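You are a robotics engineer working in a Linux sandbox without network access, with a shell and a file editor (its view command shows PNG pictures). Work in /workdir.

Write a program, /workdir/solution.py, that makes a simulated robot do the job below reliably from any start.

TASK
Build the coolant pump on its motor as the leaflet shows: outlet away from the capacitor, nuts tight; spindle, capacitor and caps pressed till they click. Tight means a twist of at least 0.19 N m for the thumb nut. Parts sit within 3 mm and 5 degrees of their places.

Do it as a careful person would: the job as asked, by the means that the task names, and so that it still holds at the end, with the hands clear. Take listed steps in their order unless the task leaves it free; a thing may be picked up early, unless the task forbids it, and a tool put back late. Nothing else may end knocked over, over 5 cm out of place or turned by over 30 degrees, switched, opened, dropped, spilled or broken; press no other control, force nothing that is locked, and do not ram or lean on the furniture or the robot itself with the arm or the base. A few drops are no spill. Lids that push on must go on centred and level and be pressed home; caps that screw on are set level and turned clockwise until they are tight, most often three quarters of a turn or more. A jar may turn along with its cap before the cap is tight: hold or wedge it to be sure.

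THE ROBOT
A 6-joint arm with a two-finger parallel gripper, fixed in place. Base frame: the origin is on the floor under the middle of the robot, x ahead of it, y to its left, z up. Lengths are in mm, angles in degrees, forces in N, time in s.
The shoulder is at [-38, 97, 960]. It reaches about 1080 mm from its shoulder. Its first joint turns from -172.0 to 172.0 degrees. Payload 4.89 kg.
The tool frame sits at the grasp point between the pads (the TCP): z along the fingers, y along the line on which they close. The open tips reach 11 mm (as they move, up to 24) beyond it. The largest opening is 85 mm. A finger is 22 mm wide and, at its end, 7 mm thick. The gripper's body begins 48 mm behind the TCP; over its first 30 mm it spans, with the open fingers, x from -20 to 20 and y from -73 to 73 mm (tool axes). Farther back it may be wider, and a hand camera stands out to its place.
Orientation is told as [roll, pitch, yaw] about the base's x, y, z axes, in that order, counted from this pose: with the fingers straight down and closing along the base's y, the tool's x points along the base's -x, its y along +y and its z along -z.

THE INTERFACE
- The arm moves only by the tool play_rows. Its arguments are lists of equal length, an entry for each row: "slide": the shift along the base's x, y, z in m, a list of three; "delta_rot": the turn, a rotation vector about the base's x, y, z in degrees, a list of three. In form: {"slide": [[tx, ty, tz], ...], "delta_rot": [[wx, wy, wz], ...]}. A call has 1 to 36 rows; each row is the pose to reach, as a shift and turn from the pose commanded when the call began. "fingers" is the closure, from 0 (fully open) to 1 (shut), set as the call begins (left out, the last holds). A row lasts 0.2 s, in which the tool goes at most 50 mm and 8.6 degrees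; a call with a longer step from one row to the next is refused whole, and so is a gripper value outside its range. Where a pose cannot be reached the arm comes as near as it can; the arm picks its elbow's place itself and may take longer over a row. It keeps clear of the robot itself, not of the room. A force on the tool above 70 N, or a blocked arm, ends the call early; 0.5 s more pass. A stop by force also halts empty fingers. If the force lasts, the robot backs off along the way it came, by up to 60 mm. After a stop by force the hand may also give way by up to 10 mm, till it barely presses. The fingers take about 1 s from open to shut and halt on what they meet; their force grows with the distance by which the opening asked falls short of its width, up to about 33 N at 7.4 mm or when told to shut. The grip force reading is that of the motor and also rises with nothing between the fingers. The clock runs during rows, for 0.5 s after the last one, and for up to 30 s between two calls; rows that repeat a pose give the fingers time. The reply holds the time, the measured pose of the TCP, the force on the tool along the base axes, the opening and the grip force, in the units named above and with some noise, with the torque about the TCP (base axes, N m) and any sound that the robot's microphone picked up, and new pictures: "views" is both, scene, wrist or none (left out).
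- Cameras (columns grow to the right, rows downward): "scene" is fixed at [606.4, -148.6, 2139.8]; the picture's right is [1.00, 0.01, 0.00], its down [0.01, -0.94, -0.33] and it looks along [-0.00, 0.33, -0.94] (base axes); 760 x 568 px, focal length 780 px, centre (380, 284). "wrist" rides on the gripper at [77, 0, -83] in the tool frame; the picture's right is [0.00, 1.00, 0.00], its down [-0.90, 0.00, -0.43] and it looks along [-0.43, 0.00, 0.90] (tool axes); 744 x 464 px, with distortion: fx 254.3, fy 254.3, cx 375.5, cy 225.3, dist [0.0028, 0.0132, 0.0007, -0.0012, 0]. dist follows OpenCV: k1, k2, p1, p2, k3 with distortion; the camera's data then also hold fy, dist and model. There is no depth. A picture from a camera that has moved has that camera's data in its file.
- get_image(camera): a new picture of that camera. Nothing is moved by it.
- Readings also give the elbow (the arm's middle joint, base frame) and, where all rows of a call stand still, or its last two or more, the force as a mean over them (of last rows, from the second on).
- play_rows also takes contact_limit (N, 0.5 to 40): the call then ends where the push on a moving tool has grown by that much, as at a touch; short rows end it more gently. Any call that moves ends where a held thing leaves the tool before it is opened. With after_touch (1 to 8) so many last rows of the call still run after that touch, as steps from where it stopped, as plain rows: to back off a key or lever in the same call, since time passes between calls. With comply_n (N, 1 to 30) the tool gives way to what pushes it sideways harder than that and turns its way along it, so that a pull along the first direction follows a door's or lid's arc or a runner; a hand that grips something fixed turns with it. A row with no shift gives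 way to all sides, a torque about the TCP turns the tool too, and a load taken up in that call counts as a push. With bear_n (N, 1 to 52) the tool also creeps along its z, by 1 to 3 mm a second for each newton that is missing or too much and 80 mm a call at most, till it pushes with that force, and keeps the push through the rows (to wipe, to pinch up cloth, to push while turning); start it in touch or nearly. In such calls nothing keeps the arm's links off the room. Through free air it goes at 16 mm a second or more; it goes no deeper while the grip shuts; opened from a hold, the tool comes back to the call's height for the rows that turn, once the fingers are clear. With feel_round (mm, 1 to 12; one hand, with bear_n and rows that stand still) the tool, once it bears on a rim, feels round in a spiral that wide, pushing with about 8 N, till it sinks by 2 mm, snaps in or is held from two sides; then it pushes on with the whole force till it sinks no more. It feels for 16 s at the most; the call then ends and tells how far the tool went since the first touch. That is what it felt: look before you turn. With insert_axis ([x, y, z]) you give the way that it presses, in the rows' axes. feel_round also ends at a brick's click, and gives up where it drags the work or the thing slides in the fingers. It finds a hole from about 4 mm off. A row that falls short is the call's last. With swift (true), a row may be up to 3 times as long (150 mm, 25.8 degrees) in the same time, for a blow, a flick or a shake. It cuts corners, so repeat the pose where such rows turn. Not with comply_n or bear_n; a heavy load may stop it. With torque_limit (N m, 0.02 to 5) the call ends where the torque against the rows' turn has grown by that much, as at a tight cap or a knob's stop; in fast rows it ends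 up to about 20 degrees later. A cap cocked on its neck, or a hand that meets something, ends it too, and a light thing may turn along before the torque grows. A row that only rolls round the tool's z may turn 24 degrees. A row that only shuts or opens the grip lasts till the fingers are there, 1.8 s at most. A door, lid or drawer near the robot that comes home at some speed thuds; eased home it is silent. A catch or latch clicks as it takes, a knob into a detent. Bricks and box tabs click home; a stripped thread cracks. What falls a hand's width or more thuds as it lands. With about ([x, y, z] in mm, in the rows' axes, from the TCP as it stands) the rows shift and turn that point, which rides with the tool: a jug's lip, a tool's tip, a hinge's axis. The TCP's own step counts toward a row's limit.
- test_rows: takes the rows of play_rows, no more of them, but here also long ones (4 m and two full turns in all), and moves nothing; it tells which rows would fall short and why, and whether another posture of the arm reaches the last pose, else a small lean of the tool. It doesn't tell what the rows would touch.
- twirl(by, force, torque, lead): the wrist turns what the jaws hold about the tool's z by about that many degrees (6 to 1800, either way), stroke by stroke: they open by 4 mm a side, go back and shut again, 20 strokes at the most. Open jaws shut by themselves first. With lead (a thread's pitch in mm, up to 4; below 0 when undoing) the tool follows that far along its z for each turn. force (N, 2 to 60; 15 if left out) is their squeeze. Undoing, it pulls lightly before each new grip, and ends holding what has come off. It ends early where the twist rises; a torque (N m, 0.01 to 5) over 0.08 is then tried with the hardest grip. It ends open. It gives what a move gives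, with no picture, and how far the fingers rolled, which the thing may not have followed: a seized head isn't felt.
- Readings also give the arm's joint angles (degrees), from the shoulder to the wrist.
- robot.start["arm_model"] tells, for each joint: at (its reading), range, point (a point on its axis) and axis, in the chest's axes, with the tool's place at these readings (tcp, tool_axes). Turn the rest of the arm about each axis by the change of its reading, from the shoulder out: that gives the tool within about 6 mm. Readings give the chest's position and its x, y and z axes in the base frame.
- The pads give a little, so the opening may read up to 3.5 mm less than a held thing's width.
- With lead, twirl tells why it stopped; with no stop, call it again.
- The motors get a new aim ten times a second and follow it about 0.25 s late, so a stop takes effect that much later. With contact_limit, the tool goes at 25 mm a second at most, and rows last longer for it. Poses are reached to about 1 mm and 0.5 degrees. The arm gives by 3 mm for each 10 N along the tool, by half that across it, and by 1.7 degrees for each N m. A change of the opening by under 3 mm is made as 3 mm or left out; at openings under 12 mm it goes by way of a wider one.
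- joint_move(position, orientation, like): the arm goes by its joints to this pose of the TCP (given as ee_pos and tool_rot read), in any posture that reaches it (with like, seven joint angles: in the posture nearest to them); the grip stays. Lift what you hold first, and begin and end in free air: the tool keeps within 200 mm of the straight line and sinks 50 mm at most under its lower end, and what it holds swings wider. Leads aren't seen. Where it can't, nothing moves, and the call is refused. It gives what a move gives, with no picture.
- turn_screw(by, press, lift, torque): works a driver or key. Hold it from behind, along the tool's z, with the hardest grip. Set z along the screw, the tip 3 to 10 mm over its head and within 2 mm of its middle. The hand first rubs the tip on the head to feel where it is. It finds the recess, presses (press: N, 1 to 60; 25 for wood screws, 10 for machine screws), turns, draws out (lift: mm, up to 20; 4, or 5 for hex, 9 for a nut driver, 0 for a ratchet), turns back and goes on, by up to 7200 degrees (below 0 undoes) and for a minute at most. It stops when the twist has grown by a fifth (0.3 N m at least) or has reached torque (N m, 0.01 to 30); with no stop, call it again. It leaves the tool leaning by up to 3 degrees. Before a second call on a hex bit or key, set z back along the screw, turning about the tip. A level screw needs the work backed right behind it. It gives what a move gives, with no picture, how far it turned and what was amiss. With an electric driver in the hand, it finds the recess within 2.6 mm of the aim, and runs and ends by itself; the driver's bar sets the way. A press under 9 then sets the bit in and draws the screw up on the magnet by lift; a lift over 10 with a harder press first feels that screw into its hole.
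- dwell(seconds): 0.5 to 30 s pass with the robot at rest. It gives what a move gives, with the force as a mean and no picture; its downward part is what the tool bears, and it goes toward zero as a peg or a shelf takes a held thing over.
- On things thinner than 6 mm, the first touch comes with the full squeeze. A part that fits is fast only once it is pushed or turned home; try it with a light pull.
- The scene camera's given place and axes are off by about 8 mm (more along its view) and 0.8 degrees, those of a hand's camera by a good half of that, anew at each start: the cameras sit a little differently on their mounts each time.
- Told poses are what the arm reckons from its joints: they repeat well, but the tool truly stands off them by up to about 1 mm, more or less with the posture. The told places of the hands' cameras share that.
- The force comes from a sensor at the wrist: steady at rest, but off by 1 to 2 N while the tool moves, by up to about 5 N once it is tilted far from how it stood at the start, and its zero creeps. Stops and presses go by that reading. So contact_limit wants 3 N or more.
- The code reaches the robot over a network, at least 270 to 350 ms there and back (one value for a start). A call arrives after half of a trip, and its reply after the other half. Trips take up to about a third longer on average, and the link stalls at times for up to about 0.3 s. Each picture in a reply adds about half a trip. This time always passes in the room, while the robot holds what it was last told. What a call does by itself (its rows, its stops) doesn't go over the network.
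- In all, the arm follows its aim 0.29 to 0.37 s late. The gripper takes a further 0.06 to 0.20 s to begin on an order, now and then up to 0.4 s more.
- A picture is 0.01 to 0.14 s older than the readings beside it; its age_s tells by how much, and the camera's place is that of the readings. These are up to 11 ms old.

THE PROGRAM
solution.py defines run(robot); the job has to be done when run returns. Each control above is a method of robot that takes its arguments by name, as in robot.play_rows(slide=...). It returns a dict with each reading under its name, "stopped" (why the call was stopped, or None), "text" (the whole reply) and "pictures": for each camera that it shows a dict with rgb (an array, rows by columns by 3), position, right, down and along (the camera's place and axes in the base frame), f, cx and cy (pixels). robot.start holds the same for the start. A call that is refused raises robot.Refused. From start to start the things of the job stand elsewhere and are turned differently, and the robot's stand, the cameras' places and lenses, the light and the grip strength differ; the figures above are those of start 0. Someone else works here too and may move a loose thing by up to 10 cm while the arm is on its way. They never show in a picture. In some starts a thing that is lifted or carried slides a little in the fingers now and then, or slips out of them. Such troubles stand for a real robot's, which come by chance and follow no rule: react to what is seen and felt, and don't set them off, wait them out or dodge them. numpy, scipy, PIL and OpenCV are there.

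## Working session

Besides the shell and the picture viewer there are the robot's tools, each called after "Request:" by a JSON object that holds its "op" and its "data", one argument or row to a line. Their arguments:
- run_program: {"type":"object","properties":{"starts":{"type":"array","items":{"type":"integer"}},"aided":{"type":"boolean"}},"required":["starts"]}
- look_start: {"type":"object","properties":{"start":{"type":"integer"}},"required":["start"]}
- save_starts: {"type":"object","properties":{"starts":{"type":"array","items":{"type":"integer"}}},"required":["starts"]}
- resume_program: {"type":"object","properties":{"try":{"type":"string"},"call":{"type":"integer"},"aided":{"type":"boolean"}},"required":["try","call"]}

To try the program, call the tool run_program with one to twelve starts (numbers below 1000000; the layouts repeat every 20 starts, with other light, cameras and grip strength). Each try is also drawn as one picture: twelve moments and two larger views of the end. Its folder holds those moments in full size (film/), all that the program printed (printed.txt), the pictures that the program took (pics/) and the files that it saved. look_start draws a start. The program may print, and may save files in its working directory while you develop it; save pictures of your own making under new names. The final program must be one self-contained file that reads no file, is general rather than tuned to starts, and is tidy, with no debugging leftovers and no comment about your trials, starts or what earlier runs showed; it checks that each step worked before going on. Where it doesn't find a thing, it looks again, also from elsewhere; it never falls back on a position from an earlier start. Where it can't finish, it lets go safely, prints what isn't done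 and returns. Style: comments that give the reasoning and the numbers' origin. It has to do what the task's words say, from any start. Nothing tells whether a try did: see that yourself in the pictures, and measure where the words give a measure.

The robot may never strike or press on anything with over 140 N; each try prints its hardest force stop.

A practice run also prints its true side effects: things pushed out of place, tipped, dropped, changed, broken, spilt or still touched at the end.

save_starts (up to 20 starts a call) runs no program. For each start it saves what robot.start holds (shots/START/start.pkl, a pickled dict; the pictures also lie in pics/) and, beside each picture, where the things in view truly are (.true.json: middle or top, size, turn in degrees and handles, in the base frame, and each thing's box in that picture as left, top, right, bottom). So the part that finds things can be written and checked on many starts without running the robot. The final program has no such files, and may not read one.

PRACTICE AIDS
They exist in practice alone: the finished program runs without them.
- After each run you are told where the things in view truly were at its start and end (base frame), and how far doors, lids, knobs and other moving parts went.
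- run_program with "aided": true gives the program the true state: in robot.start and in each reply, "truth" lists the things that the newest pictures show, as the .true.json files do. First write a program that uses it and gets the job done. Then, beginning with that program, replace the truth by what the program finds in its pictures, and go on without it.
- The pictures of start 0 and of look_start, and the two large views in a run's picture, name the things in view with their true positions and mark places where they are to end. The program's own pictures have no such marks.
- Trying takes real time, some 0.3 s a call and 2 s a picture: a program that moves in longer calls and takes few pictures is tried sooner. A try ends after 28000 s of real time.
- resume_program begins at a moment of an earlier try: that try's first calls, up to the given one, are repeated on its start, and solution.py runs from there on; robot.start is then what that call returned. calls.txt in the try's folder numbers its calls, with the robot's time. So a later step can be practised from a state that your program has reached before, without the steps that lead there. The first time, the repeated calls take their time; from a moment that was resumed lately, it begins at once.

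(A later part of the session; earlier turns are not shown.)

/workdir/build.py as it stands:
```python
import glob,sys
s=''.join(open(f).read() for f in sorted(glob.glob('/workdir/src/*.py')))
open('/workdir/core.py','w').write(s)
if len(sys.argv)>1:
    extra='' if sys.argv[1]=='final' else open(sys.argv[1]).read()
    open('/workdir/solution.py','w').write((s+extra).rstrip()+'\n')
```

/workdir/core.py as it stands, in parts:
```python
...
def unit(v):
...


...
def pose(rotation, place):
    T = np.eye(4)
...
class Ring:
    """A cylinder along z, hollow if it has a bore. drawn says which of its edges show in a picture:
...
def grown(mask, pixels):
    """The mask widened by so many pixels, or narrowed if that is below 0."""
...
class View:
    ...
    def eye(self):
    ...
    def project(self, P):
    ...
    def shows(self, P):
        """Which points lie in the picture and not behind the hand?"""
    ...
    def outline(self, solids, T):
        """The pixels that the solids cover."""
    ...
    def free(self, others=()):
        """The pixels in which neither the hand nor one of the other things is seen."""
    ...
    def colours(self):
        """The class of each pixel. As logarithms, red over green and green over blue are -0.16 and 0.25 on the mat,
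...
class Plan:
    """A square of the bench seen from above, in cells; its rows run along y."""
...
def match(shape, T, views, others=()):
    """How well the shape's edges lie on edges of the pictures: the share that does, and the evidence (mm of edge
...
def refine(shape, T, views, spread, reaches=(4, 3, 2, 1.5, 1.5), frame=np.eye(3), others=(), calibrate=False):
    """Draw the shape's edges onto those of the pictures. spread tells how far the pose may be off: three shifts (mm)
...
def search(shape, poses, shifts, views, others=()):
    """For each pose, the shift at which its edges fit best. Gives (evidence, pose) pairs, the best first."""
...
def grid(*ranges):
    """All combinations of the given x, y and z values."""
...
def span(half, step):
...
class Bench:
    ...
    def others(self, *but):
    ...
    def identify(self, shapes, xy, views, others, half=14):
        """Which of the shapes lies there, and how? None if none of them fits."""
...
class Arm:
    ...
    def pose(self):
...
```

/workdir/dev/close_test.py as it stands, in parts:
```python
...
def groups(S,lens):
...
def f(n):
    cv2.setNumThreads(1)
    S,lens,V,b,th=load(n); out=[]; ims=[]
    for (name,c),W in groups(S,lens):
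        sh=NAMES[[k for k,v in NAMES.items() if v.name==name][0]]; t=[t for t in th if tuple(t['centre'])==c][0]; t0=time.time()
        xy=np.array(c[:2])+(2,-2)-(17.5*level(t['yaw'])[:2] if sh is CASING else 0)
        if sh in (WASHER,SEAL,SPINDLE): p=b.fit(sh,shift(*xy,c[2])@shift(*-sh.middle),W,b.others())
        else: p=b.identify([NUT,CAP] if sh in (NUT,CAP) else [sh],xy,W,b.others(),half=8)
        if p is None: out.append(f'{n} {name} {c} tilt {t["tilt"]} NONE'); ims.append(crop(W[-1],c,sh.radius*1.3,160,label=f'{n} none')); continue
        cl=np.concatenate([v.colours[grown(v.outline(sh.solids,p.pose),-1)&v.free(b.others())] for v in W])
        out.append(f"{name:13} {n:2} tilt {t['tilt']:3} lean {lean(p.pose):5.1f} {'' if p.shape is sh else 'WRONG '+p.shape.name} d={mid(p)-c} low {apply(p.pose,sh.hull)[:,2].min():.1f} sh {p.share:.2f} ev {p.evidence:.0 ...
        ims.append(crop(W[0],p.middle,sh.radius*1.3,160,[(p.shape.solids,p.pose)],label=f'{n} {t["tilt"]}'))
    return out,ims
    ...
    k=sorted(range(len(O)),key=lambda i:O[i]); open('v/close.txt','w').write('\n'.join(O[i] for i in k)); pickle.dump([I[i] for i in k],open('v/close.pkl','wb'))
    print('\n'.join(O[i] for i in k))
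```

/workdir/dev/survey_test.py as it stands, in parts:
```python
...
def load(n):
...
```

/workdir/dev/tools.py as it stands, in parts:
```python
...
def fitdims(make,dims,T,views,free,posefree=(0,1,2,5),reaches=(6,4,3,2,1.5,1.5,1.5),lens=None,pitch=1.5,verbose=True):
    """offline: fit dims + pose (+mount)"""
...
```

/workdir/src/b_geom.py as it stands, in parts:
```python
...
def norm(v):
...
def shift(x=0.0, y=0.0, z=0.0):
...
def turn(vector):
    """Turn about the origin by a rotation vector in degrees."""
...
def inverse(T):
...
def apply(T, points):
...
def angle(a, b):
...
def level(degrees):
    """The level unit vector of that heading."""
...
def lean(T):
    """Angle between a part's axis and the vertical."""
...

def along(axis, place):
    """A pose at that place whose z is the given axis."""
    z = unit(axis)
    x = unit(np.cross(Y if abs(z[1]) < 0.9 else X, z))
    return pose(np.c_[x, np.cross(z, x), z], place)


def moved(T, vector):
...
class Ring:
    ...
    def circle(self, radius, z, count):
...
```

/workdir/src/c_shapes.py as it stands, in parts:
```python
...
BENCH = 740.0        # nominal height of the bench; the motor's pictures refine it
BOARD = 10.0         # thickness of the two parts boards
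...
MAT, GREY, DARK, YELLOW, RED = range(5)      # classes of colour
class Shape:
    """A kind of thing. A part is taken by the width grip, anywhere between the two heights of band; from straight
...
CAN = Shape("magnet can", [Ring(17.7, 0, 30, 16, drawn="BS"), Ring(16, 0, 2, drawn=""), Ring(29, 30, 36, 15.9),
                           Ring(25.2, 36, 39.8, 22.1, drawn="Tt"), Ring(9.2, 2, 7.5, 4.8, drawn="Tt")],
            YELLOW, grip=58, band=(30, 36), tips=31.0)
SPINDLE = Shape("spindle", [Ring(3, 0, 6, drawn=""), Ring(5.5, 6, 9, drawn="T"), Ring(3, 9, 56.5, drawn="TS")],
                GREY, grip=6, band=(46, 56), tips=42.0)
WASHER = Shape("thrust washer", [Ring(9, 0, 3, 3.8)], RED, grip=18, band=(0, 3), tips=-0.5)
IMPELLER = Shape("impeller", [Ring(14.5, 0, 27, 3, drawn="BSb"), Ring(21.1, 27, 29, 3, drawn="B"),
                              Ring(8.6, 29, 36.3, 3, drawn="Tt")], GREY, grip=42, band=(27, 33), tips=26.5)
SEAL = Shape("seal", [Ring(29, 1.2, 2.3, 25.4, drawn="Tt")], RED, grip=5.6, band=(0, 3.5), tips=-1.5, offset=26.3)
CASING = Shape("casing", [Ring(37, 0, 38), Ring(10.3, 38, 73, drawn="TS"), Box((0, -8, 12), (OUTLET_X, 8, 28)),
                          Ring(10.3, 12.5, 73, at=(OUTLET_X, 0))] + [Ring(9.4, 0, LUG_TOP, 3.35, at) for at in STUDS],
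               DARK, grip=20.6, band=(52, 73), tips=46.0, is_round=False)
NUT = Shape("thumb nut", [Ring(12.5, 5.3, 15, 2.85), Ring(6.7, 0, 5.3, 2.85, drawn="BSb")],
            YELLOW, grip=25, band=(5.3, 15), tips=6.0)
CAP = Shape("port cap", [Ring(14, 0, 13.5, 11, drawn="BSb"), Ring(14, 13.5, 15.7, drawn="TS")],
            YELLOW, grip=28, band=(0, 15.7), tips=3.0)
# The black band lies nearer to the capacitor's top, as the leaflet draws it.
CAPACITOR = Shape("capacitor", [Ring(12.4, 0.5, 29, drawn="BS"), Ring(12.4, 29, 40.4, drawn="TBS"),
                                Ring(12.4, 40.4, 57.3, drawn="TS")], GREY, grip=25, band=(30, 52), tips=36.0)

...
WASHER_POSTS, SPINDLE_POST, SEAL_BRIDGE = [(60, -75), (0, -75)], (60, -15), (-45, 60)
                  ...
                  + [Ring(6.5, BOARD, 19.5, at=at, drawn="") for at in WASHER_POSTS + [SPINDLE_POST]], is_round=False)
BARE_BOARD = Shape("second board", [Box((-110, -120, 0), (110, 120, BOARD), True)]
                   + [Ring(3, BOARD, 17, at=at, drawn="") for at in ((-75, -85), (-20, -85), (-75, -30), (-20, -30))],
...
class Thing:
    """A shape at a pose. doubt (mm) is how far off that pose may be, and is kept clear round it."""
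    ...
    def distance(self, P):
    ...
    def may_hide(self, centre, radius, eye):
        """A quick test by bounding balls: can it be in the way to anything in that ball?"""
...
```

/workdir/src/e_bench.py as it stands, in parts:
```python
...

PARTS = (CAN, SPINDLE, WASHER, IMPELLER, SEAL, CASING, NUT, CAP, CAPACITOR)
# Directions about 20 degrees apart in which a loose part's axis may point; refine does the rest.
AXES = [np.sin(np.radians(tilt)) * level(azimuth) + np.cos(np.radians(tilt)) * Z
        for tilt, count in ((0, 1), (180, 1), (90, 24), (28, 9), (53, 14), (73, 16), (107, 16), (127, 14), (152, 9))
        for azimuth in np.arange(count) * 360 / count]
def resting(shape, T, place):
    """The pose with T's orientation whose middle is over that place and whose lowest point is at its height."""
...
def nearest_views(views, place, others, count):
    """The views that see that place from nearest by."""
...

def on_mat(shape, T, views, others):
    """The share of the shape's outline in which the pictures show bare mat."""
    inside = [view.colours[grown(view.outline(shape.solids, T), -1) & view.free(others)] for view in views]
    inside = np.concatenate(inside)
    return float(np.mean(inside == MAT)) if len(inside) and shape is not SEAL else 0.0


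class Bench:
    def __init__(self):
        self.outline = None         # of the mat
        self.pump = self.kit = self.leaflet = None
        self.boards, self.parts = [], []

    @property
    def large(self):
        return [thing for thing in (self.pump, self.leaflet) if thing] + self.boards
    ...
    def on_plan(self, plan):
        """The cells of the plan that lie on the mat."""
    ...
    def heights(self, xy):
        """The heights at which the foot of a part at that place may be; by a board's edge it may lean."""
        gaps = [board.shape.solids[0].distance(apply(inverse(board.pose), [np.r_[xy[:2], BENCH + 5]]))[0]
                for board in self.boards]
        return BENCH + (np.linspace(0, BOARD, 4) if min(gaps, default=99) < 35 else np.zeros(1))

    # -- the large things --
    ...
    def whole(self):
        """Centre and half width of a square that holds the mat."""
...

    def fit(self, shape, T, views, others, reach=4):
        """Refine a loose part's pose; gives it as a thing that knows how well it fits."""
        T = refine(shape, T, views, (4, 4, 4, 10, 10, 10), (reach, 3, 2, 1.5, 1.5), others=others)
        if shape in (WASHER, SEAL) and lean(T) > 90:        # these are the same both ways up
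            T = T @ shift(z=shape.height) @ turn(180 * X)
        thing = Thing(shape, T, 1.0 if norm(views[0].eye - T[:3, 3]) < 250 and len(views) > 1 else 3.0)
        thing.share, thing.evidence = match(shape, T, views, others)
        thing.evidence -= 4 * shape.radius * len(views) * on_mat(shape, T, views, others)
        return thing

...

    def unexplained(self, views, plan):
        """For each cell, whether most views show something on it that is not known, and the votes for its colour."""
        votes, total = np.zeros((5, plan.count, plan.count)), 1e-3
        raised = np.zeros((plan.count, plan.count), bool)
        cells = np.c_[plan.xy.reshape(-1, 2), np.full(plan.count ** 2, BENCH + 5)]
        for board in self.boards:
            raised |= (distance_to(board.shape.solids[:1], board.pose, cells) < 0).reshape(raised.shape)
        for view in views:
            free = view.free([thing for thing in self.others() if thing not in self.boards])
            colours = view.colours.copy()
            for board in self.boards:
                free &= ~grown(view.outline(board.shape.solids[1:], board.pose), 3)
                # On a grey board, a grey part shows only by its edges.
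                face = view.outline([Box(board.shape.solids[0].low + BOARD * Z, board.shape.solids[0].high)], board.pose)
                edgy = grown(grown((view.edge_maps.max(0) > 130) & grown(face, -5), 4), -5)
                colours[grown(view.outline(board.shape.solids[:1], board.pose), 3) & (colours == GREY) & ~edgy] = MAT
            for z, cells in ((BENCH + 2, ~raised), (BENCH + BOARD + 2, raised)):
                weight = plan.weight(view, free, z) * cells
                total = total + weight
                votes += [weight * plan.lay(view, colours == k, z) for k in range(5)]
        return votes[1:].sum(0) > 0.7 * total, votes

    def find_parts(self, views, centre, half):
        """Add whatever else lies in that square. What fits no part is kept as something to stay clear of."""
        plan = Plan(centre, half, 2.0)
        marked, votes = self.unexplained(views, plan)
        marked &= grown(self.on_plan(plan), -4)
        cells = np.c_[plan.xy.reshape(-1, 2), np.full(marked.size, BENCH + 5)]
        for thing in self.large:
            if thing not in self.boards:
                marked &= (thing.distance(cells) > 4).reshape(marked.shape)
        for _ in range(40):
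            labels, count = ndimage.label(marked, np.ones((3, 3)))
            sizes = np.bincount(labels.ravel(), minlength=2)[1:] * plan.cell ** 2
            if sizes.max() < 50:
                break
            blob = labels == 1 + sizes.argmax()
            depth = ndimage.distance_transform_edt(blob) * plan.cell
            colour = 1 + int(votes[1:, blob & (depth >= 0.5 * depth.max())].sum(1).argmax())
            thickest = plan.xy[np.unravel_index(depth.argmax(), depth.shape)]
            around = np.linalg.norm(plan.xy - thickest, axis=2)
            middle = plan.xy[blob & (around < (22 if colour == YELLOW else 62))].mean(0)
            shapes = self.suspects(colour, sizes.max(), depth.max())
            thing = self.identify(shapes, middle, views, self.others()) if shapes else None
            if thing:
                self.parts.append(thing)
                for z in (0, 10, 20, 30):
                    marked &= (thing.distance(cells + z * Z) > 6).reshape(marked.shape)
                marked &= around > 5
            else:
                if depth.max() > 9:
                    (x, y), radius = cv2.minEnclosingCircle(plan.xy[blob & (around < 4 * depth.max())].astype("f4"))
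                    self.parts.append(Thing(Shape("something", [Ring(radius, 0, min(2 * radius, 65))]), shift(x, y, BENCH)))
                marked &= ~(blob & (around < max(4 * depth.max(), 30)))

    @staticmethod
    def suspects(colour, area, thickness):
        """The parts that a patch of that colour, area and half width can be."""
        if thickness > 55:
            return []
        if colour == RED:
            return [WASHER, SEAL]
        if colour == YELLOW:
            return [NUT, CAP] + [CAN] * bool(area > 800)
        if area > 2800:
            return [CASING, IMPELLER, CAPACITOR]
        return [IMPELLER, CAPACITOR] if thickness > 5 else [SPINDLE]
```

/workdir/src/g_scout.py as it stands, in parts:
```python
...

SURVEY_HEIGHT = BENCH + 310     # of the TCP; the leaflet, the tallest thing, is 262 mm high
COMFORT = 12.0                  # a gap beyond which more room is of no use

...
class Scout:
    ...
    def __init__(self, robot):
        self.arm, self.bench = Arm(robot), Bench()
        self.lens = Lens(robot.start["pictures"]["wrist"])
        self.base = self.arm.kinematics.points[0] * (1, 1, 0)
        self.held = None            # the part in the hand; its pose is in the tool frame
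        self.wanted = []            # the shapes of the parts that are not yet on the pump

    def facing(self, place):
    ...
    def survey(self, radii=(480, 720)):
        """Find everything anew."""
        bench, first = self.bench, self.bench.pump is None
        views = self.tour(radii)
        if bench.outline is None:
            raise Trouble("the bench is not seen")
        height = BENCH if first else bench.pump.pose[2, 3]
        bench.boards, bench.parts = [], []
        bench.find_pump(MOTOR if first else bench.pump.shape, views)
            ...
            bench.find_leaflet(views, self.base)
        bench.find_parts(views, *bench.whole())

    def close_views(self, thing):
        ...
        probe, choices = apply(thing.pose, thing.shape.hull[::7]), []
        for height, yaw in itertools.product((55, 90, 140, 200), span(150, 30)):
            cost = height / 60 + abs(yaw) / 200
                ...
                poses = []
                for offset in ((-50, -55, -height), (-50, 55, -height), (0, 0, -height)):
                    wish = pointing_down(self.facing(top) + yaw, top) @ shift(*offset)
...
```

View /workdir/v/a.png

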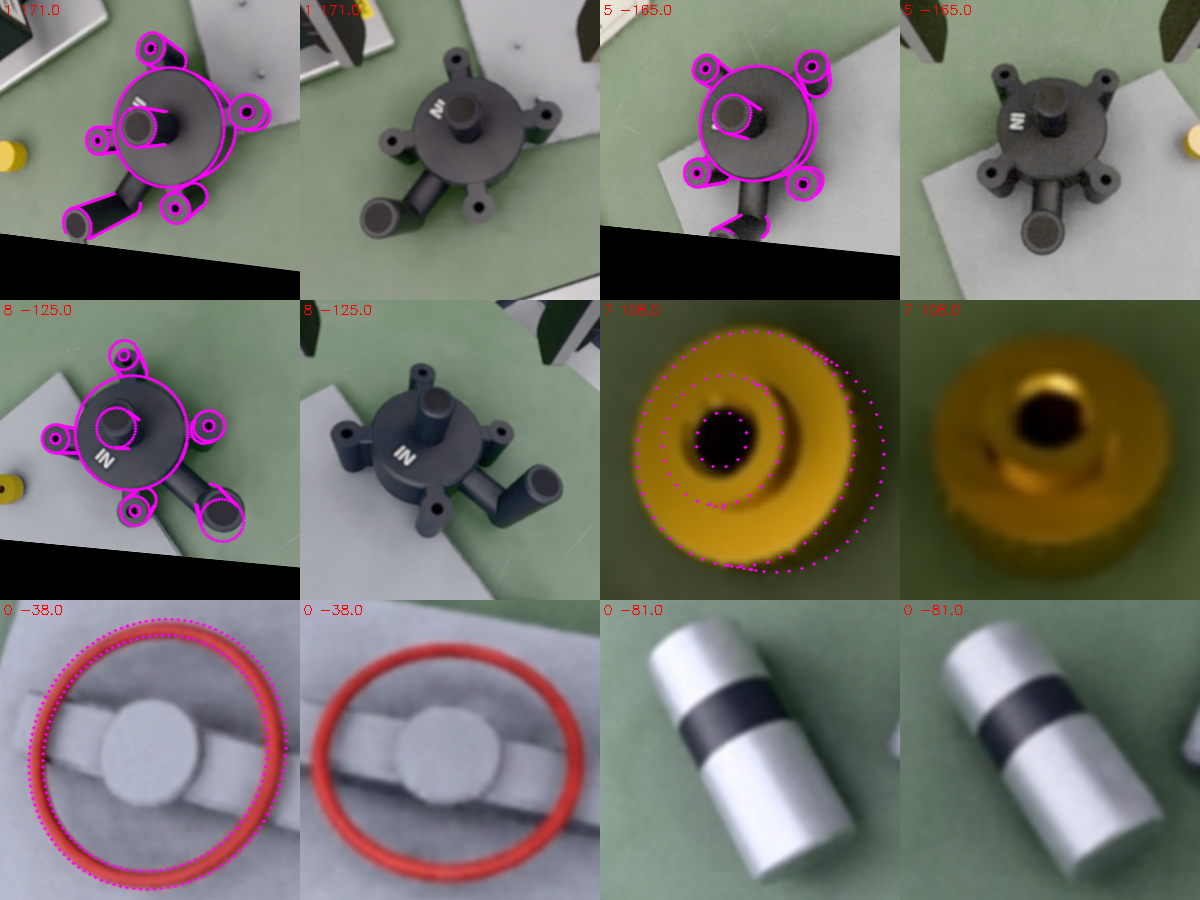

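```bash
cd /workdir; cat > dev/t0.py <<'E'
from dev.close_test import *
def cap(d): return [Ring(d['r1'],d['z0'],d['z1'],drawn="BS"),Ring(d['r2'],d['z1'],d['z2'],drawn="TBS"),Ring(d['r3'],d['z2'],d['z3'],drawn="TS")]
for n in (0,1,6,7,13,16,17):
    S,lens,V,b,th=load(n)
    for (name,c),W in groups(S,lens):
        if name=='capacitor':
            p=b.identify([CAPACITOR],np.array(c[:2]),W,b.others(),half=8); a=unit(p.pose[:3,2]*(1,1,0))
            T=pose(np.c_[np.cross(a,Z),Z*-1,a]*(1,1,1),p.middle-a*28.65); T[:3,0]=np.cross(T[:3,1],a)
            fitdims(cap,dict(r1=12.4,r2=12.4,r3=12.4,z0=.5,z1=29,z2=40.4,z3=57.3),T,W,['r1','r2','r3','z0','z2','z3'],posefree=(0,1,2,4),reaches=(3,2,1.5,1.5,1.5))
E
python3 -m dev.t0
```

```text
{'r1': 12.52, 'r2': 12.16, 'r3': 12.46, 'z0': 1.44, 'z2': 40.64, 'z3': 57.89} [202.2 524.5 752.5] 18.9 90.0 [(0.19, 0.59), (0.19, 0.78), (0.21, 0.61)]
{'r1': 12.41, 'r2': 12.25, 'r3': 12.44, 'z0': 1.18, 'z2': 40.5, 'z3': 58.2} [385.3 643.8 752.4] -130.92 90.0 [(0.21, 0.56), (0.24, 0.72), (0.22, 0.76)]
{'r1': 12.5, 'r2': 12.14, 'r3': 12.41, 'z0': 1.65, 'z2': 40.91, 'z3': 57.98} [507.4 596.3 763.2] 20.09 90.0 [(0.19, 0.73), (0.14, 0.76), (0.16, 0.69)]
{'r1': 12.38, 'r2': 12.31, 'r3': 12.35, 'z0': 1.07, 'z2': 40.9, 'z3': 57.97} [167.9 747.  752.4] -57.47 90.0 [(0.21, 0.65), (0.17, 0.76), (0.16, 0.73)]
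{'r1': 12.48, 'r2': 12.32, 'r3': 12.47, 'z0': 1.32, 'z2': 40.85, 'z3': 57.99} [352.7 594.7 762.7] -58.07 90.0 [(0.17, 0.75), (0.16, 0.79), (0.21, 0.78)]
{'r1': 12.41, 'r2': 12.33, 'r3': 12.41, 'z0': 1.76, 'z2': 40.87, 'z3': 58.09} [347.4 440.9 752.5] -53.2 90.0 [(0.15, 0.66), (0.2, 0.73), (0.22, 0.69)]
{'r1': 12.43, 'r2': 12.05, 'r3': 12.44, 'z0': 1.18, 'z2': 40.56, 'z3': 57.69} [438.6 475.2 753.2] -37.86 90.0 [(0.26, 0.75), (0.26, 0.8), (0.23, 0.73)]
```

```bash
cd /workdir; python3 - <<'E'
p='src/c_shapes.py'; s=open(p).read()
s=s.replace('''[Ring(12.4, 0.5, 29, drawn="BS"), Ring(12.4, 29, 40.4, drawn="TBS"),
                                Ring(12.4, 40.4, 57.3, drawn="TS")]''','''[Ring(12.4, 0.6, 28.3, drawn="BS"), Ring(12.4, 28.3, 40, drawn="TBS"),
                                Ring(12.4, 40, 57.2, drawn="TS")]''')
s=s.replace('''BARE_BOARD = ''','''STOCK = ([(WASHER, (*at, 19.7)) for at in WASHER_POSTS]
         + [(SPINDLE, (*SPINDLE_POST, 13.8)), (SEAL, (*SEAL_BRIDGE, 20))])
BARE_BOARD = ''')
open(p,'w').write(s)

p='src/e_bench.py'; s=open(p).read()
a=s.index('def on_mat'); b=s.index('class Bench')
s=s[:a]+'''def own_colour(shape, T, views, others):
    """The share of the shape in the pictures that has its colour. Grey parts have black on them too."""
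    seen = []
    for view in views:
        if shape.colour == RED:         # thin rings: the middle of the wall counts
            ring = shape.solids[0]
            P = apply(T, ring.circle((ring.radius + ring.bore) / 2, (ring.z0 + ring.z1) / 2, 24)[0])
            u, v = view.project(P[view.shows(P)]).round().astype(int).T
            seen.append(view.colours[v, u])
        else:
            seen.append(view.colours[grown(view.outline(shape.solids, T), -1) & view.free(others)])
    seen = np.concatenate(seen)
    return float(np.mean((seen == shape.colour) | (seen == DARK) & (shape.colour == GREY))) if len(seen) else 1.0


'''+s[b:]
s=s.replace('''        self.boards, self.parts = [], []

''','''        self.boards, self.parts = [], []
        self.wanted = []            # the shapes of the parts that are not yet on the pump

''',1)
s=s.replace('''        """The heights at which the foot of a part at that place may be; by a board's edge it may lean."""
        gaps = [board.shape.solids[0].distance(apply(inverse(board.pose), [np.r_[xy[:2], BENCH + 5]]))[0]
                for board in self.boards]
        return BENCH + (np.linspace(0, BOARD, 4) if min(gaps, default=99) < 35 else np.zeros(1))
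''','''        """The heights at which the lowest point of a part at that place may be: on the mat or on a plate."""
        gaps = [thing.distance([np.r_[xy[:2], BENCH + 5]])[0] for thing in self.boards + [self.pump]]
        return BENCH + (np.linspace(0, BOARD, 4) if min(gaps) < 35 else np.zeros(1))
''')
a=s.index('    def fit(self'); b=s.index('    def unexplained')
s=s[:a]+'''    def fit(self, shape, T, views, others, heights):
        """Refine a part's pose; gives it as a thing that knows how well it fits. Wrong colours count against
        it, and so does a lowest point that is more than 2 mm off the heights at which it may rest."""
        T = refine(shape, T, views, (4, 4, 4, 10, 10, 10), others=others)
        if shape.colour == RED and lean(T) > 90:        # the washers and the seal are the same both ways up
            T = T @ shift(z=shape.height) @ turn(180 * X)
        # What stands flat stands exactly flat; the pictures tell the lean only to about 0.8 mm at the rim.
        flat = Z * np.sign(T[2, 2])
        if np.radians(angle(T[:3, 2], flat)) * shape.radius < (1.5 if shape.colour == RED else 0.8):
            middle = apply(T, shape.middle)
            T = shift(*middle) @ swing(T[:3, 2], flat) @ shift(*-middle) @ T
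            T = refine(shape, T, views, (2, 2, 2, 0, 0, 2), (2, 1.5, 1.5), others=others)
        thing = Thing(shape, T, 1.0 if views[0].eye[2] < SURVEY_HEIGHT else 3.0)
        thing.share, thing.evidence = match(shape, T, views, others)
        astray = np.abs(apply(T, shape.hull)[:, 2].min() - heights).min()
        colour = own_colour(shape, T, views, [other for other in others if other not in self.boards])
        thing.evidence -= shape.radius * len(views) * (6 * max(0.85 - colour, 0) + max(astray - 1 - thing.doubt, 0))
        return thing

    def identify(self, shapes, xy, views, guess=None, half=14):
        """Which of the shapes lies at that place, and how? None if none of them fits.
        guess is a thing that is thought to be there, perhaps raised on a post."""
        place, others = np.r_[xy[:2], BENCH], self.others(guess)
        views = nearest_views(views, place + 18 * Z, others, 3)
        if not views:
            return None
        others = [other for other in others if any(other.may_hide(place, 90, view.eye) for view in views)]
        step = (views[0].eye[2] - BENCH) / 170          # about a pixel and a half
        heights, found = self.heights(xy), []
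        wide, narrow = (grid(span(h, step), span(h, step), zs) for h, zs in ((half, heights - BENCH),
                                                                            (3 * step, (-2, 0, 2))))
        for shape in shapes:
            turns = [along(axis, 0) for axis in AXES] if shape.is_round else [turn(a * Z) for a in range(0, 360, 6)]
            poses = [T for _, T in search(shape, [resting(shape, T, place) for T in turns], wide, views[:2], others)]
            if not shape.is_round:
                # The casing's four lugs look alike, and it leans by up to 10 degrees on the edge of a board.
                leans = [0 * Z] + [9 * level(a) for a in range(0, 360, 45)]
                poses = [T @ shift(z=35) @ turn(quarter * Z) @ turn(w) @ shift(z=-35)
                         for T in poses[:2] for quarter in (0, 90, 180, 270) for w in leans]
            best = search(shape, poses[:12 if shape.is_round else None], narrow, views, others)
            found += [self.fit(shape, T, views, others, heights) for _, T in best[:5]]
        if guess:
            _, T = search(guess.shape, [guess.pose], grid(span(7, step / 2), span(7, step / 2), (0,)), views, others)[0]
            foot = apply(guess.pose, guess.shape.hull)[:, 2].min()
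            found.append(self.fit(guess.shape, T, views, others, np.r_[heights, foot]))
        thing = max(found, key=lambda thing: thing.evidence)
        return thing if thing.evidence > 0 else None

    def find_stock(self, views):
        """The small parts that stand in their places on the parts board. The spindle, white on grey, hardly shows
        from afar, so it is taken to be there until a close look says otherwise."""
        for shape, place in STOCK if self.kit else ():
            if shape in self.wanted:
                guess = Thing(shape, self.kit.pose @ shift(*place), 2.0)
                near = nearest_views(views, guess.middle, self.others(), 3)
                if shape is SPINDLE or near and any(own_colour(shape, moved(guess.pose, d), near, ()) > 0.25
                                                    for d in grid((-2, 0, 2), (-2, 0, 2), (0,))):
                    self.parts.append(guess)

'''+s[b:]
a=s.index('    def find_parts')
s=s[:a]+'''    def find_parts(self, views, centre, half):
        """Add whatever else lies in that square. What fits no part is kept as something to stay clear of."""
        plan = Plan(centre, half, 2.0)
        marked, votes = self.unexplained(views, plan)
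        marked &= grown(self.on_plan(plan), -4)

        def explain(thing, margin):
            xy = plan.xy[marked]
            heights = np.arange(5, 60, 10) if thing in self.parts else (5,)
            marked[marked] = np.min([thing.distance(np.c_[xy, np.full(len(xy), BENCH + z)]) for z in heights], 0) > margin

        for thing in self.others(*self.boards):
            explain(thing, 4)
        for _ in range(40):
            labels, _ = ndimage.label(marked, np.ones((3, 3)))
            sizes = np.bincount(labels.ravel(), minlength=2)[1:] * plan.cell ** 2
            if sizes.max() < 70:
                break
            blob = labels == 1 + sizes.argmax()
            depth = ndimage.distance_transform_edt(blob) * plan.cell
            colour = 1 + int(votes[1:, blob & (depth >= 0.5 * depth.max())].sum(1).argmax())
            around = np.linalg.norm(plan.xy - plan.xy[np.unravel_index(depth.argmax(), depth.shape)], axis=2)
            patch = blob & (around < max(3 * depth.max(), 20 if colour == YELLOW else 62))
            shapes = [shape for shape in suspects(colour, patch.sum() * plan.cell ** 2, depth.max())
                      if shape in self.wanted]
            middle = plan.xy[patch & (around < 30) if CASING in shapes else patch].mean(0)
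            thing = self.identify(shapes, middle, views) if shapes else None
            if thing:
                self.parts.append(thing)
                explain(thing, 3 + thing.shape.height / 5)      # the taller a thing, the more its patch is smeared
                marked &= around > 5
            else:
                if depth.max() > 7:
                    (x, y), radius = cv2.minEnclosingCircle(plan.xy[patch].astype(np.float32))
                    shape = Shape("something", [Ring(radius, 0, min(2 * radius, 65))], colour)
                    self.parts.append(Thing(shape, shift(x, y, BENCH)))
                marked &= ~patch


'''
s=s.replace('''class Bench:''','''def suspects(colour, area, thickness):
    """The parts that a patch of that colour, area and half width can be. The casing covers 6500 square mm,
    the can 2600, the impeller and the capacitor 1400 each, a cap 600, a nut 500 and the spindle 350."""
    if thickness > 55 or (area > 4500 and colour != DARK):
        return []
    if colour == RED:
        return [WASHER, SEAL]
    if colour == YELLOW:
        return [NUT, CAP] * bool(thickness < 21) + [CAN] * bool(area > 800)
    if area > 3000 and colour == DARK:
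        return [CASING]
    return [IMPELLER, CAPACITOR] * bool(area > 300) + [SPINDLE] * bool(thickness < 7)


class Bench:''')
open(p,'w').write(s)

p='src/b_geom.py'; s=open(p).read()
s=s.replace('''def along(axis, place):''','''def swing(a, b):
    """The shortest turn that takes direction a to direction b."""
    return turn(unit(np.cross(a, b)) * angle(a, b))


def along(axis, place):''')
open(p,'w').write(s)
p='src/g_scout.py'; s=open(p).read()
s=s.replace("SURVEY_HEIGHT = BENCH + 310     # of the TCP; the leaflet, the tallest thing, is 262 mm high\n","")
s=s.replace("        self.wanted = []            # the shapes of the parts that are not yet on the pump\n","")
s=s.replace("        bench.find_parts(views, *bench.whole())","        bench.find_stock(views)\n        bench.find_parts(views, *bench.whole())")
s=s.replace("((-50, -55, -height), (-50, 55, -height), (0, 0, -height))","((-35, -55, -height), (-35, 55, -height), (0, 0, -height))")
s=s.replace("itertools.product((55, 90, 140, 200), span(150, 30))","itertools.product(np.array((35, 70, 120, 180)) + thing.shape.radius, span(150, 30))")
open(p,'w').write(s)
p='src/e_bench.py'; s=open(p).read()
s=s.replace("PARTS = (CAN, SPINDLE, WASHER, IMPELLER, SEAL, CASING, NUT, CAP, CAPACITOR)\n","SURVEY_HEIGHT = BENCH + 310     # of the TCP; the leaflet, the tallest thing, is 265 mm high\n")
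open(p,'w').write(s)

p='dev/close_test.py'; s=open(p).read()
s=s.replace("p=b.fit(sh,shift(*xy,c[2])@shift(*-sh.middle),W,b.others())","p=b.identify([sh],xy,W,Thing(sh,shift(*xy,c[2])@shift(*-sh.middle)),half=8)").replace("xy,W,b.others(),half=8","xy,W,half=8").replace("v.free(b.others())","v.free([b.pump])")
s=s.replace("print('\\n'.join(O[i] for i in k))","print('\\n'.join(O[i] for i in k if 'NONE' in O[i] or 'WRONG' in O[i] or O[i].startswith(('casing','seal','spindle','thrust')) or abs(float(O[i][21:25])-float(O[i][31:37]))>1.9))")
open(p,'w').write(s)
E
python3 build.py; python3 -m dev.close_test 2>&1 | cut -c1-130;  python3 -m dev.survey_test
```

```text
capacitor     10 tilt  90 lean  87.9  d=[ 0.5  0.4 -0.3] low 739.4 sh 0.52 ev 108 col [14 72 12  0  0] 0.7s
casing         1 tilt  10 lean   9.0  d=[34.3 -6.4  5.3] low 740.0 sh 0.47 ev 255 col [ 1 17 81  0  0] 2.0s
casing         4 tilt   9 lean   9.3  d=[ 0.1 -0.4 -0.1] low 740.0 sh 0.67 ev 1290 col [ 0  0 98  0  0] 1.8s
casing         5 tilt   0 lean   0.0  d=[ 0.3  0.1 -1. ] low 749.5 sh 0.65 ev 1015 col [ 0  1 97  0  0] 2.0s
casing         8 tilt   8 lean   8.0  d=[-0.6  0.7 -0.5] low 739.7 sh 0.64 ev 1120 col [ 0  1 97  0  0] 1.8s
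casing        10 tilt   0 lean   0.0  d=[ 0.   0.1 -0.4] low 750.1 sh 0.62 ev 885 col [ 0 21 77  0  0] 2.4s
casing        13 tilt   9 lean   8.6  d=[-0.3 -0.1 -0.4] low 740.5 sh 0.70 ev 1407 col [ 1  3 95  0  0] 1.9s
casing        14 tilt   0 lean   0.0  d=[-0.3 -0.4 -0.3] low 750.2 sh 0.67 ev 1226 col [ 0  1 98  0  0] 1.8s
impeller       8 tilt  76 lean  72.3  d=[-0.4 -0.3  0.5] low 739.3 sh 0.58 ev 114 col [ 0 98  0  0  0] 1.2s
magnet can     9 tilt  68 lean  70.8  d=[-0.8 -1.1  0.5] low 739.7 sh 0.53 ev 211 col [ 0  1  0 97  0] 1.3s
seal           0 tilt   0 lean   0.0  d=[-0.5  0.2 -1.7] low 760.4 sh 0.82 ev 286 col [ 0 74  0  0 24] 0.6s
seal           1 tilt   0 lean   0.0  d=[-0.   0.  -1.7] low 760.3 sh 0.82 ev 142 col [ 0 70  3  0 24] 0.4s
seal           5 tilt   0 lean   0.0  d=[-0.4 -0.  -1.8] low 760.2 sh 0.83 ev 144 col [ 0 70  4  0 24] 0.4s
seal           8 tilt   0 lean   0.0  d=[-0.5 -0.  -1.9] low 760.2 sh 0.84 ev 148 col [ 0 68  6  0 25] 0.5s
seal           9 tilt   0 lean   0.0  d=[-0.4 -0.3 -1.8] low 760.3 sh 0.80 ev 270 col [ 0 74  0  0 25] 0.8s
seal          10 tilt   0 lean   0.0  d=[-0.   0.  -1.3] low 760.8 sh 0.78 ev 259 col [ 0 74  0  0 24] 0.8s
seal          13 tilt   0 lean   0.0  d=[ 0.   0.4 -0.9] low 761.1 sh 0.82 ev 423 col [ 0 65  8  0 25] 0.8s
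spindle        4 tilt   0 lean   0.0  d=[ 0.5 -0.1  0.1] low 753.9 sh 0.54 ev 62 col [  0 100   0   0   0] 1.0s
spindle        5 tilt   0 lean   0.0  d=[ 0.2 -0.8 -0.3] low 753.4 sh 0.51 ev 50 col [  0 100   0   0   0] 1.0s
spindle        9 tilt   0 lean   0.0  d=[-0.3  0.5 -0.9] low 752.9 sh 0.57 ev 75 col [  0 100   0   0   0] 0.9s
spindle       10 tilt   0 lean   0.0  d=[-0.2  0.1  0.3] low 754.0 sh 0.41 ev 3 col [  0 100   0   0   0] 1.0s
spindle       11 tilt   0 lean   0.0  d=[ 0.5 -0.1  0.1] low 753.8 sh 0.59 ev 83 col [  0 100   0   0   0] 1.0s
spindle       13 tilt   0 lean   0.0  d=[ 0.5  0.3 -0.3] low 753.4 sh 0.67 ev 117 col [  0 100   0   0   0] 0.8s
spindle       14 tilt   0 lean   0.0  d=[-0.1  0.2  0.2] low 753.9 sh 0.60 ev 88 col [  0 100   0   0   0] 0.9s
spindle       15 tilt   0 lean   0.0  d=[-0.7  0.4 -0.1] low 753.6 sh 0.62 ev 96 col [  0 100   0   0   0] 0.9s
thrust washer  0 tilt   0 lean   0.0  d=[-0.7  0.2  0.3] low 759.8 sh 0.73 ev 114 col [ 0  7  0  2 88] 0.6s
thrust washer  1 tilt   0 lean   0.0  d=[-0.4 -0.6  0.4] low 759.9 sh 0.70 ev 18 col [ 0  6  0 38 54] 0.6s
thrust washer  4 tilt   0 lean   0.0  d=[ 0.1 -0.4  0.5] low 760.0 sh 0.75 ev 57 col [ 0  6  0 28 64] 0.7s
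thrust washer  5 tilt   0 lean   0.0  d=[-0.1 -0.1  0. ] low 759.5 sh 0.74 ev 41 col [ 0  6  0 36 55] 0.7s
thrust washer  7 tilt   0 lean   0.0  d=[0.2 0.4 0.7] low 760.2 sh 0.73 ev 27 col [ 0  5  1 52 39] 0.6s
thrust washer  8 tilt   0 lean   0.0  d=[0.3 0.5 0.2] low 759.7 sh 0.76 ev 64 col [ 0  6  1 25 66] 0.8s
thrust washer  9 tilt   0 lean   0.0  d=[ 0.  -0.3 -0.5] low 759.0 sh 0.72 ev 38 col [ 0  7  0 26 65] 0.7s
thrust washer 11 tilt   0 lean   0.0  d=[0.5 1.1 0.6] low 760.1 sh 0.74 ev 59 col [ 0  6  0 31 60] 0.8s
thrust washer 13 tilt   0 lean   0.0  d=[0.6 0.3 0.8] low 760.3 sh 0.79 ev 48 col [ 0  6  0 41 51] 0.7s
thrust washer 15 tilt   0 lean   0.0  d=[-0.2 -0.4  0.3] low 759.8 sh 0.83 ev 147 col [ 0  6  1  1 90] 0.7s
thrust washer 16 tilt   0 lean   0.0  d=[-0.7  0.8  0.4] low 759.9 sh 0.79 ev 105 col [ 0  6  2 23 68] 0.8s
thrust washer 17 tilt   0 lean   0.0  d=[-0.3  0.   0.2] low 759.7 sh 0.72 ev 24 col [ 0  6  0 42 50] 0.6s
thrust washer 19 tilt   0 lean   0.0  d=[-0.4  0.7  0.4] low 759.9 sh 0.77 ev 88 col [ 0  6  1 24 67] 0.7s
thumb nut      8 tilt   0 lean   3.8  d=[0.2 0.  0.1] low 739.2 sh 0.75 ev 161 col [ 0  0  4 95  0] 1.7s
0 29s
    casing seal [371.0, 646.0, 762.0] tilt 0 -> something d=16.1 lean 0 share 0.00 ev 0
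    extra something [529.5 984.7 772.5] r=118 0.00 0
    extra something [1225.   330.   772.5] r=84 0.00 0
    extra something [1014.   164.   772.5] r=48 0.00 0
    extra capacitor [999.6 179.7 756.5] r=31 0.65 8
    extra port cap [461.2 752.3 757.5] r=16 0.50 11
    extra thumb nut [462.3 758.7 756.2] r=15 0.85 6
    extra thumb nut [463.6 757.6 754.1] r=15 0.80 5
1 18s
    casing seal [279.0, 640.0, 762.0] tilt 0 -> seal d=4.9 lean 9 share 0.54 ev 116
    thumb nut [597.0, 144.0, 757.0] tilt 0 -> thumb nut d=2.3 lean 10 share 0.72 ev 148
    extra something [392.1 968.6 772.5] r=122 0.00 0
    extra something [1074.4  342.1  772.5] r=94 0.00 0
2 20s
    casing seal [234.0, 779.0, 762.0] tilt 0 -> something d=18.3 lean 0 share 0.00 ev 0
    extra something [ 342.  1088.   772.5] r=118 0.00 0
    extra something [1038.1  447.4  772.5] r=94 0.00 0
3 22s
    casing seal [317.0, 763.0, 762.0] tilt 0 -> seal d=5.3 lean 9 share 0.55 ev 65
    extra something [ 460.1 1056.1  772.5] r=119 0.00 0
    extra something [1146.   412.   772.5] r=95 0.00 0
    extra something [324.2 782.4 763.3] r=33 0.00 0
    extra port cap [571.1 999.5 759.5] r=16 0.84 57
    extra spindle [819.2 403.9 748.2] r=28 0.60 4
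4 21s
    casing seal [282.0, 656.0, 762.0] tilt 0 -> seal d=5.8 lean 13 share 0.68 ev 90
    extra something [ 339.4 1019.7  772.5] r=120 0.00 0
    extra something [1039.9  379.2  772.5] r=95 0.00 0
    extra something [293. 663. 767.] r=38 0.00 0
    extra spindle [284.4 826.1 764.2] r=28 0.52 22
5 19s
    casing seal [310.0, 550.0, 762.0] tilt 0 -> seal d=4.1 lean 8 share 0.59 ev 150
    extra something [422.  959.  772.5] r=129 0.00 0
    extra something [1108.   306.   772.5] r=93 0.00 0
6 22s
    casing seal [375.0, 689.0, 762.0] tilt 0 -> impeller d=11.5 lean 76 share 0.45 ev 24
    extra something [ 532.4 1056.8  772.5] r=119 0.00 0
    extra something [1216.   411.   772.5] r=94 0.00 0
    extra spindle [869.3 333.5 763.3] r=28 0.77 21
7 22s
    magnet can [222.0, 686.0, 770.0] tilt 0 -> magnet can d=3.1 lean 0 share 0.60 ev 448
    casing seal [360.0, 777.0, 762.0] tilt 0 -> seal d=4.8 lean 7 share 0.64 ev 77
    thumb nut [364.0, 442.0, 747.0] tilt 0 -> thumb nut d=3.8 lean 0 share 0.80 ev 188
    port cap [440.0, 382.0, 748.0] tilt 0 -> port cap d=3.1 lean 0 share 0.79 ev 186
    extra something [ 451.1 1119.1  772.5] r=116 0.00 0
    extra something [1138.   482.   772.5] r=93 0.00 0
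    extra something [366.  792.  766.9] r=38 0.00 0
    extra spindle [747.2 521.1 762.3] r=28 0.87 12
8 24s
    casing seal [368.0, 658.0, 762.0] tilt 0 -> capacitor d=13.0 lean 130 share 0.42 ev 10
    extra something [435.9 968.5 772.5] r=107 0.00 0
    extra something [1143.   340.   772.5] r=94 0.00 0
    extra something [377.5 670.5 763.4] r=33 0.00 0
    extra spindle [1137.   409.5  758.6] r=28 0.72 18
9 21s
    magnet impeller [212.0, 698.0, 768.0] tilt 0 -> spindle d=2.8 lean 30 share 0.51 ev 50
    casing seal [311.0, 734.0, 762.0] tilt 0 -> seal d=4.9 lean 6 share 0.58 ev 146
    thumb nut [847.0, 309.0, 757.0] tilt 0 -> thumb nut d=1.1 lean 29 share 0.64 ev 107
    extra something [ 411.2 1084.9  772.5] r=114 0.00 0
    extra something [1111.2  448.8  772.5] r=94 0.00 0
    extra spindle [301.8 737.2 753.4] r=28 0.50 5
10 20s
    casing seal [315.0, 716.0, 762.0] tilt 0 -> seal d=4.7 lean 8 share 0.51 ev 77
    pump casing [701.0, 397.0, 787.0] tilt 0 -> casing d=5.8 lean 5 share 0.43 ev 129
    extra something [ 457.9 1053.1  772.5] r=116 0.00 0
    extra something [1130.   430.   772.5] r=77 0.00 0
    extra something [1177.   379.   772.5] r=65 0.00 0
    extra port cap [483.1 699.4 758.7] r=16 0.50 15
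11 23s
    casing seal [357.0, 642.0, 762.0] tilt 0 -> spindle d=9.4 lean 76 share 0.47 ev 3
    extra something [455.2 979.1 772.5] r=114 0.00 0
    extra something [1142.   341.   772.5] r=92 0.00 0
    extra something [365. 655. 767.] r=38 0.00 0
    extra spindle [894.5 269.1 747.5] r=28 0.56 4
    extra spindle [892.8 248.8 757.4] r=28 0.84 7
13 23s
    casing seal [327.0, 646.0, 762.0] tilt 0 -> impeller d=13.0 lean 74 share 0.42 ev 6
    extra something [422.9 948.9 772.5] r=116 0.00 0
    extra something [1111.2  306.8  772.5] r=94 0.00 0
14 25s
    casing seal [177.0, 595.0, 762.0] tilt 0 -> seal d=3.3 lean 6 share 0.74 ev 110
    thumb nut [298.0, 221.0, 747.0] tilt 0 -> thumb nut d=3.1 lean 11 share 0.88 ev 152
    extra something [1039.   305.   772.5] r=94 0.00 0
    extra something [333.  903.  772.5] r=82 0.00 0
    extra port cap [271.3 966.4 750.6] r=16 0.45 19
    extra something [251.  943.  762.1] r=31 0.00 0
    extra spindle [203.5 589.4 757.2] r=28 0.44 13
15 22s
    casing seal [335.0, 676.0, 762.0] tilt 0 -> seal d=4.4 lean 7 share 0.72 ev 131
    extra something [ 451.1 1052.3  772.5] r=114 0.00 0
    extra something [1144.3  412.6  772.5] r=93 0.00 0
    extra something [343.  688.  766.2] r=37 0.00 0
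16 33s
    casing seal [403.0, 764.0, 762.0] tilt 0 -> impeller d=10.1 lean 150 share 0.48 ev 21
    extra something [ 488.  1054.   772.5] r=88 0.00 0
    extra port cap [379.6 883.9 757.6] r=16 0.54 63
    extra impeller [1145.2  462.6  764.5] r=24 0.52 45
    extra port cap [379.  888.3 753.4] r=16 0.56 30
    extra impeller [1154.3  450.2  765.6] r=24 0.63 72
    extra something [1134.   454.   772.5] r=57 0.00 0
    extra port cap [351.9 898.7 751.2] r=16 0.81 13
    extra port cap [ 413.2 1114.   755.5] r=16 0.62 45
    extra thumb nut [ 415.  1066.6  755. ] r=15 0.91 20
    extra spindle [1143.2  385.2  757.5] r=28 0.52 17
    extra thumb nut [ 414.6 1065.8  755.9] r=15 0.90 21
    extra port cap [371.  898.3 753.5] r=16 0.82 15
    extra thumb nut [ 415.7 1067.8  754.5] r=15 0.91 16
    extra port cap [ 418.4 1071.9  755.8] r=16 0.94 20
17 21s
    casing seal [311.0, 628.0, 762.0] tilt 0 -> something d=13.7 lean 0 share 0.00 ev 0
    thumb nut [626.0, -23.0, 747.0] tilt 0 -> thumb nut d=2.2 lean 12 share 0.75 ev 167
    extra something [422.  945.  772.5] r=115 0.00 0
    extra something [1107.   307.   772.5] r=94 0.00 0
18 33s
    thrust washer [315.0, 537.0, 761.0] tilt 0 -> thrust washer d=3.7 lean 0 share 0.00 ev 0
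    casing seal [397.0, 653.0, 762.0] tilt 0 -> seal d=5.6 lean 12 share 0.61 ev 83
    pump casing [856.0, 234.0, 787.0] tilt 0 -> something d=17.4 lean 0 share 0.00 ev 0
    ceramic spindle [399.0, 524.0, 782.0] tilt 0 -> spindle d=3.2 lean 0 share 0.00 ev 0
    thumb nut [595.0, 605.0, 747.0] tilt 0 -> thumb nut d=3.1 lean 0 share 0.60 ev 95
    thumb nut [568.0, 196.0, 747.0] tilt 0 -> thumb nut d=3.6 lean 4 share 0.72 ev 150
    thumb nut [668.0, 447.0, 747.0] tilt 0 -> thumb nut d=2.5 lean 18 share 0.64 ev 110
    motor capacitor [454.0, 516.0, 762.0] tilt 90 -> spindle d=15.3 lean 103 share 0.48 ev 30
    extra something [1179.5  375.9  772.5] r=94 0.00 0
    extra capacitor [459.1 943.1 768.8] r=31 0.51 69
    extra capacitor [422.9 973.3 763.8] r=31 0.59 101
    extra port cap [526.9 935.3 750.3] r=16 0.53 48
    extra capacitor [800.4 259.1 764.8] r=31 0.45 32
    extra something [407.  664.  769.1] r=41 0.00 0
    extra port cap [489.3 916.3 752.5] r=16 0.49 36
    extra something [811.  192.  755.5] r=22 0.00 0
    extra port cap [391.7 995.6 757.4] r=16 0.52 44
    extra spindle [801.8 222.1 750.4] r=28 0.52 15
    extra thumb nut [479.2 963.3 756.5] r=15 0.63 40
    extra port cap [391.5 996.5 755.7] r=16 0.58 56
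19 20s
    casing seal [242.0, 644.0, 762.0] tilt 0 -> something d=15.7 lean 0 share 0.00 ev 0
    thumb nut [319.0, 196.0, 747.0] tilt 0 -> thumb nut d=4.9 lean 14 share 0.79 ev 70
    thumb nut [262.0, 302.0, 747.0] tilt 0 -> thumb nut d=3.9 lean 7 share 0.80 ev 73
    extra something [335.  944.7 772.5] r=116 0.00 0
    extra something [1037.6  308.   772.5] r=92 0.00 0
```

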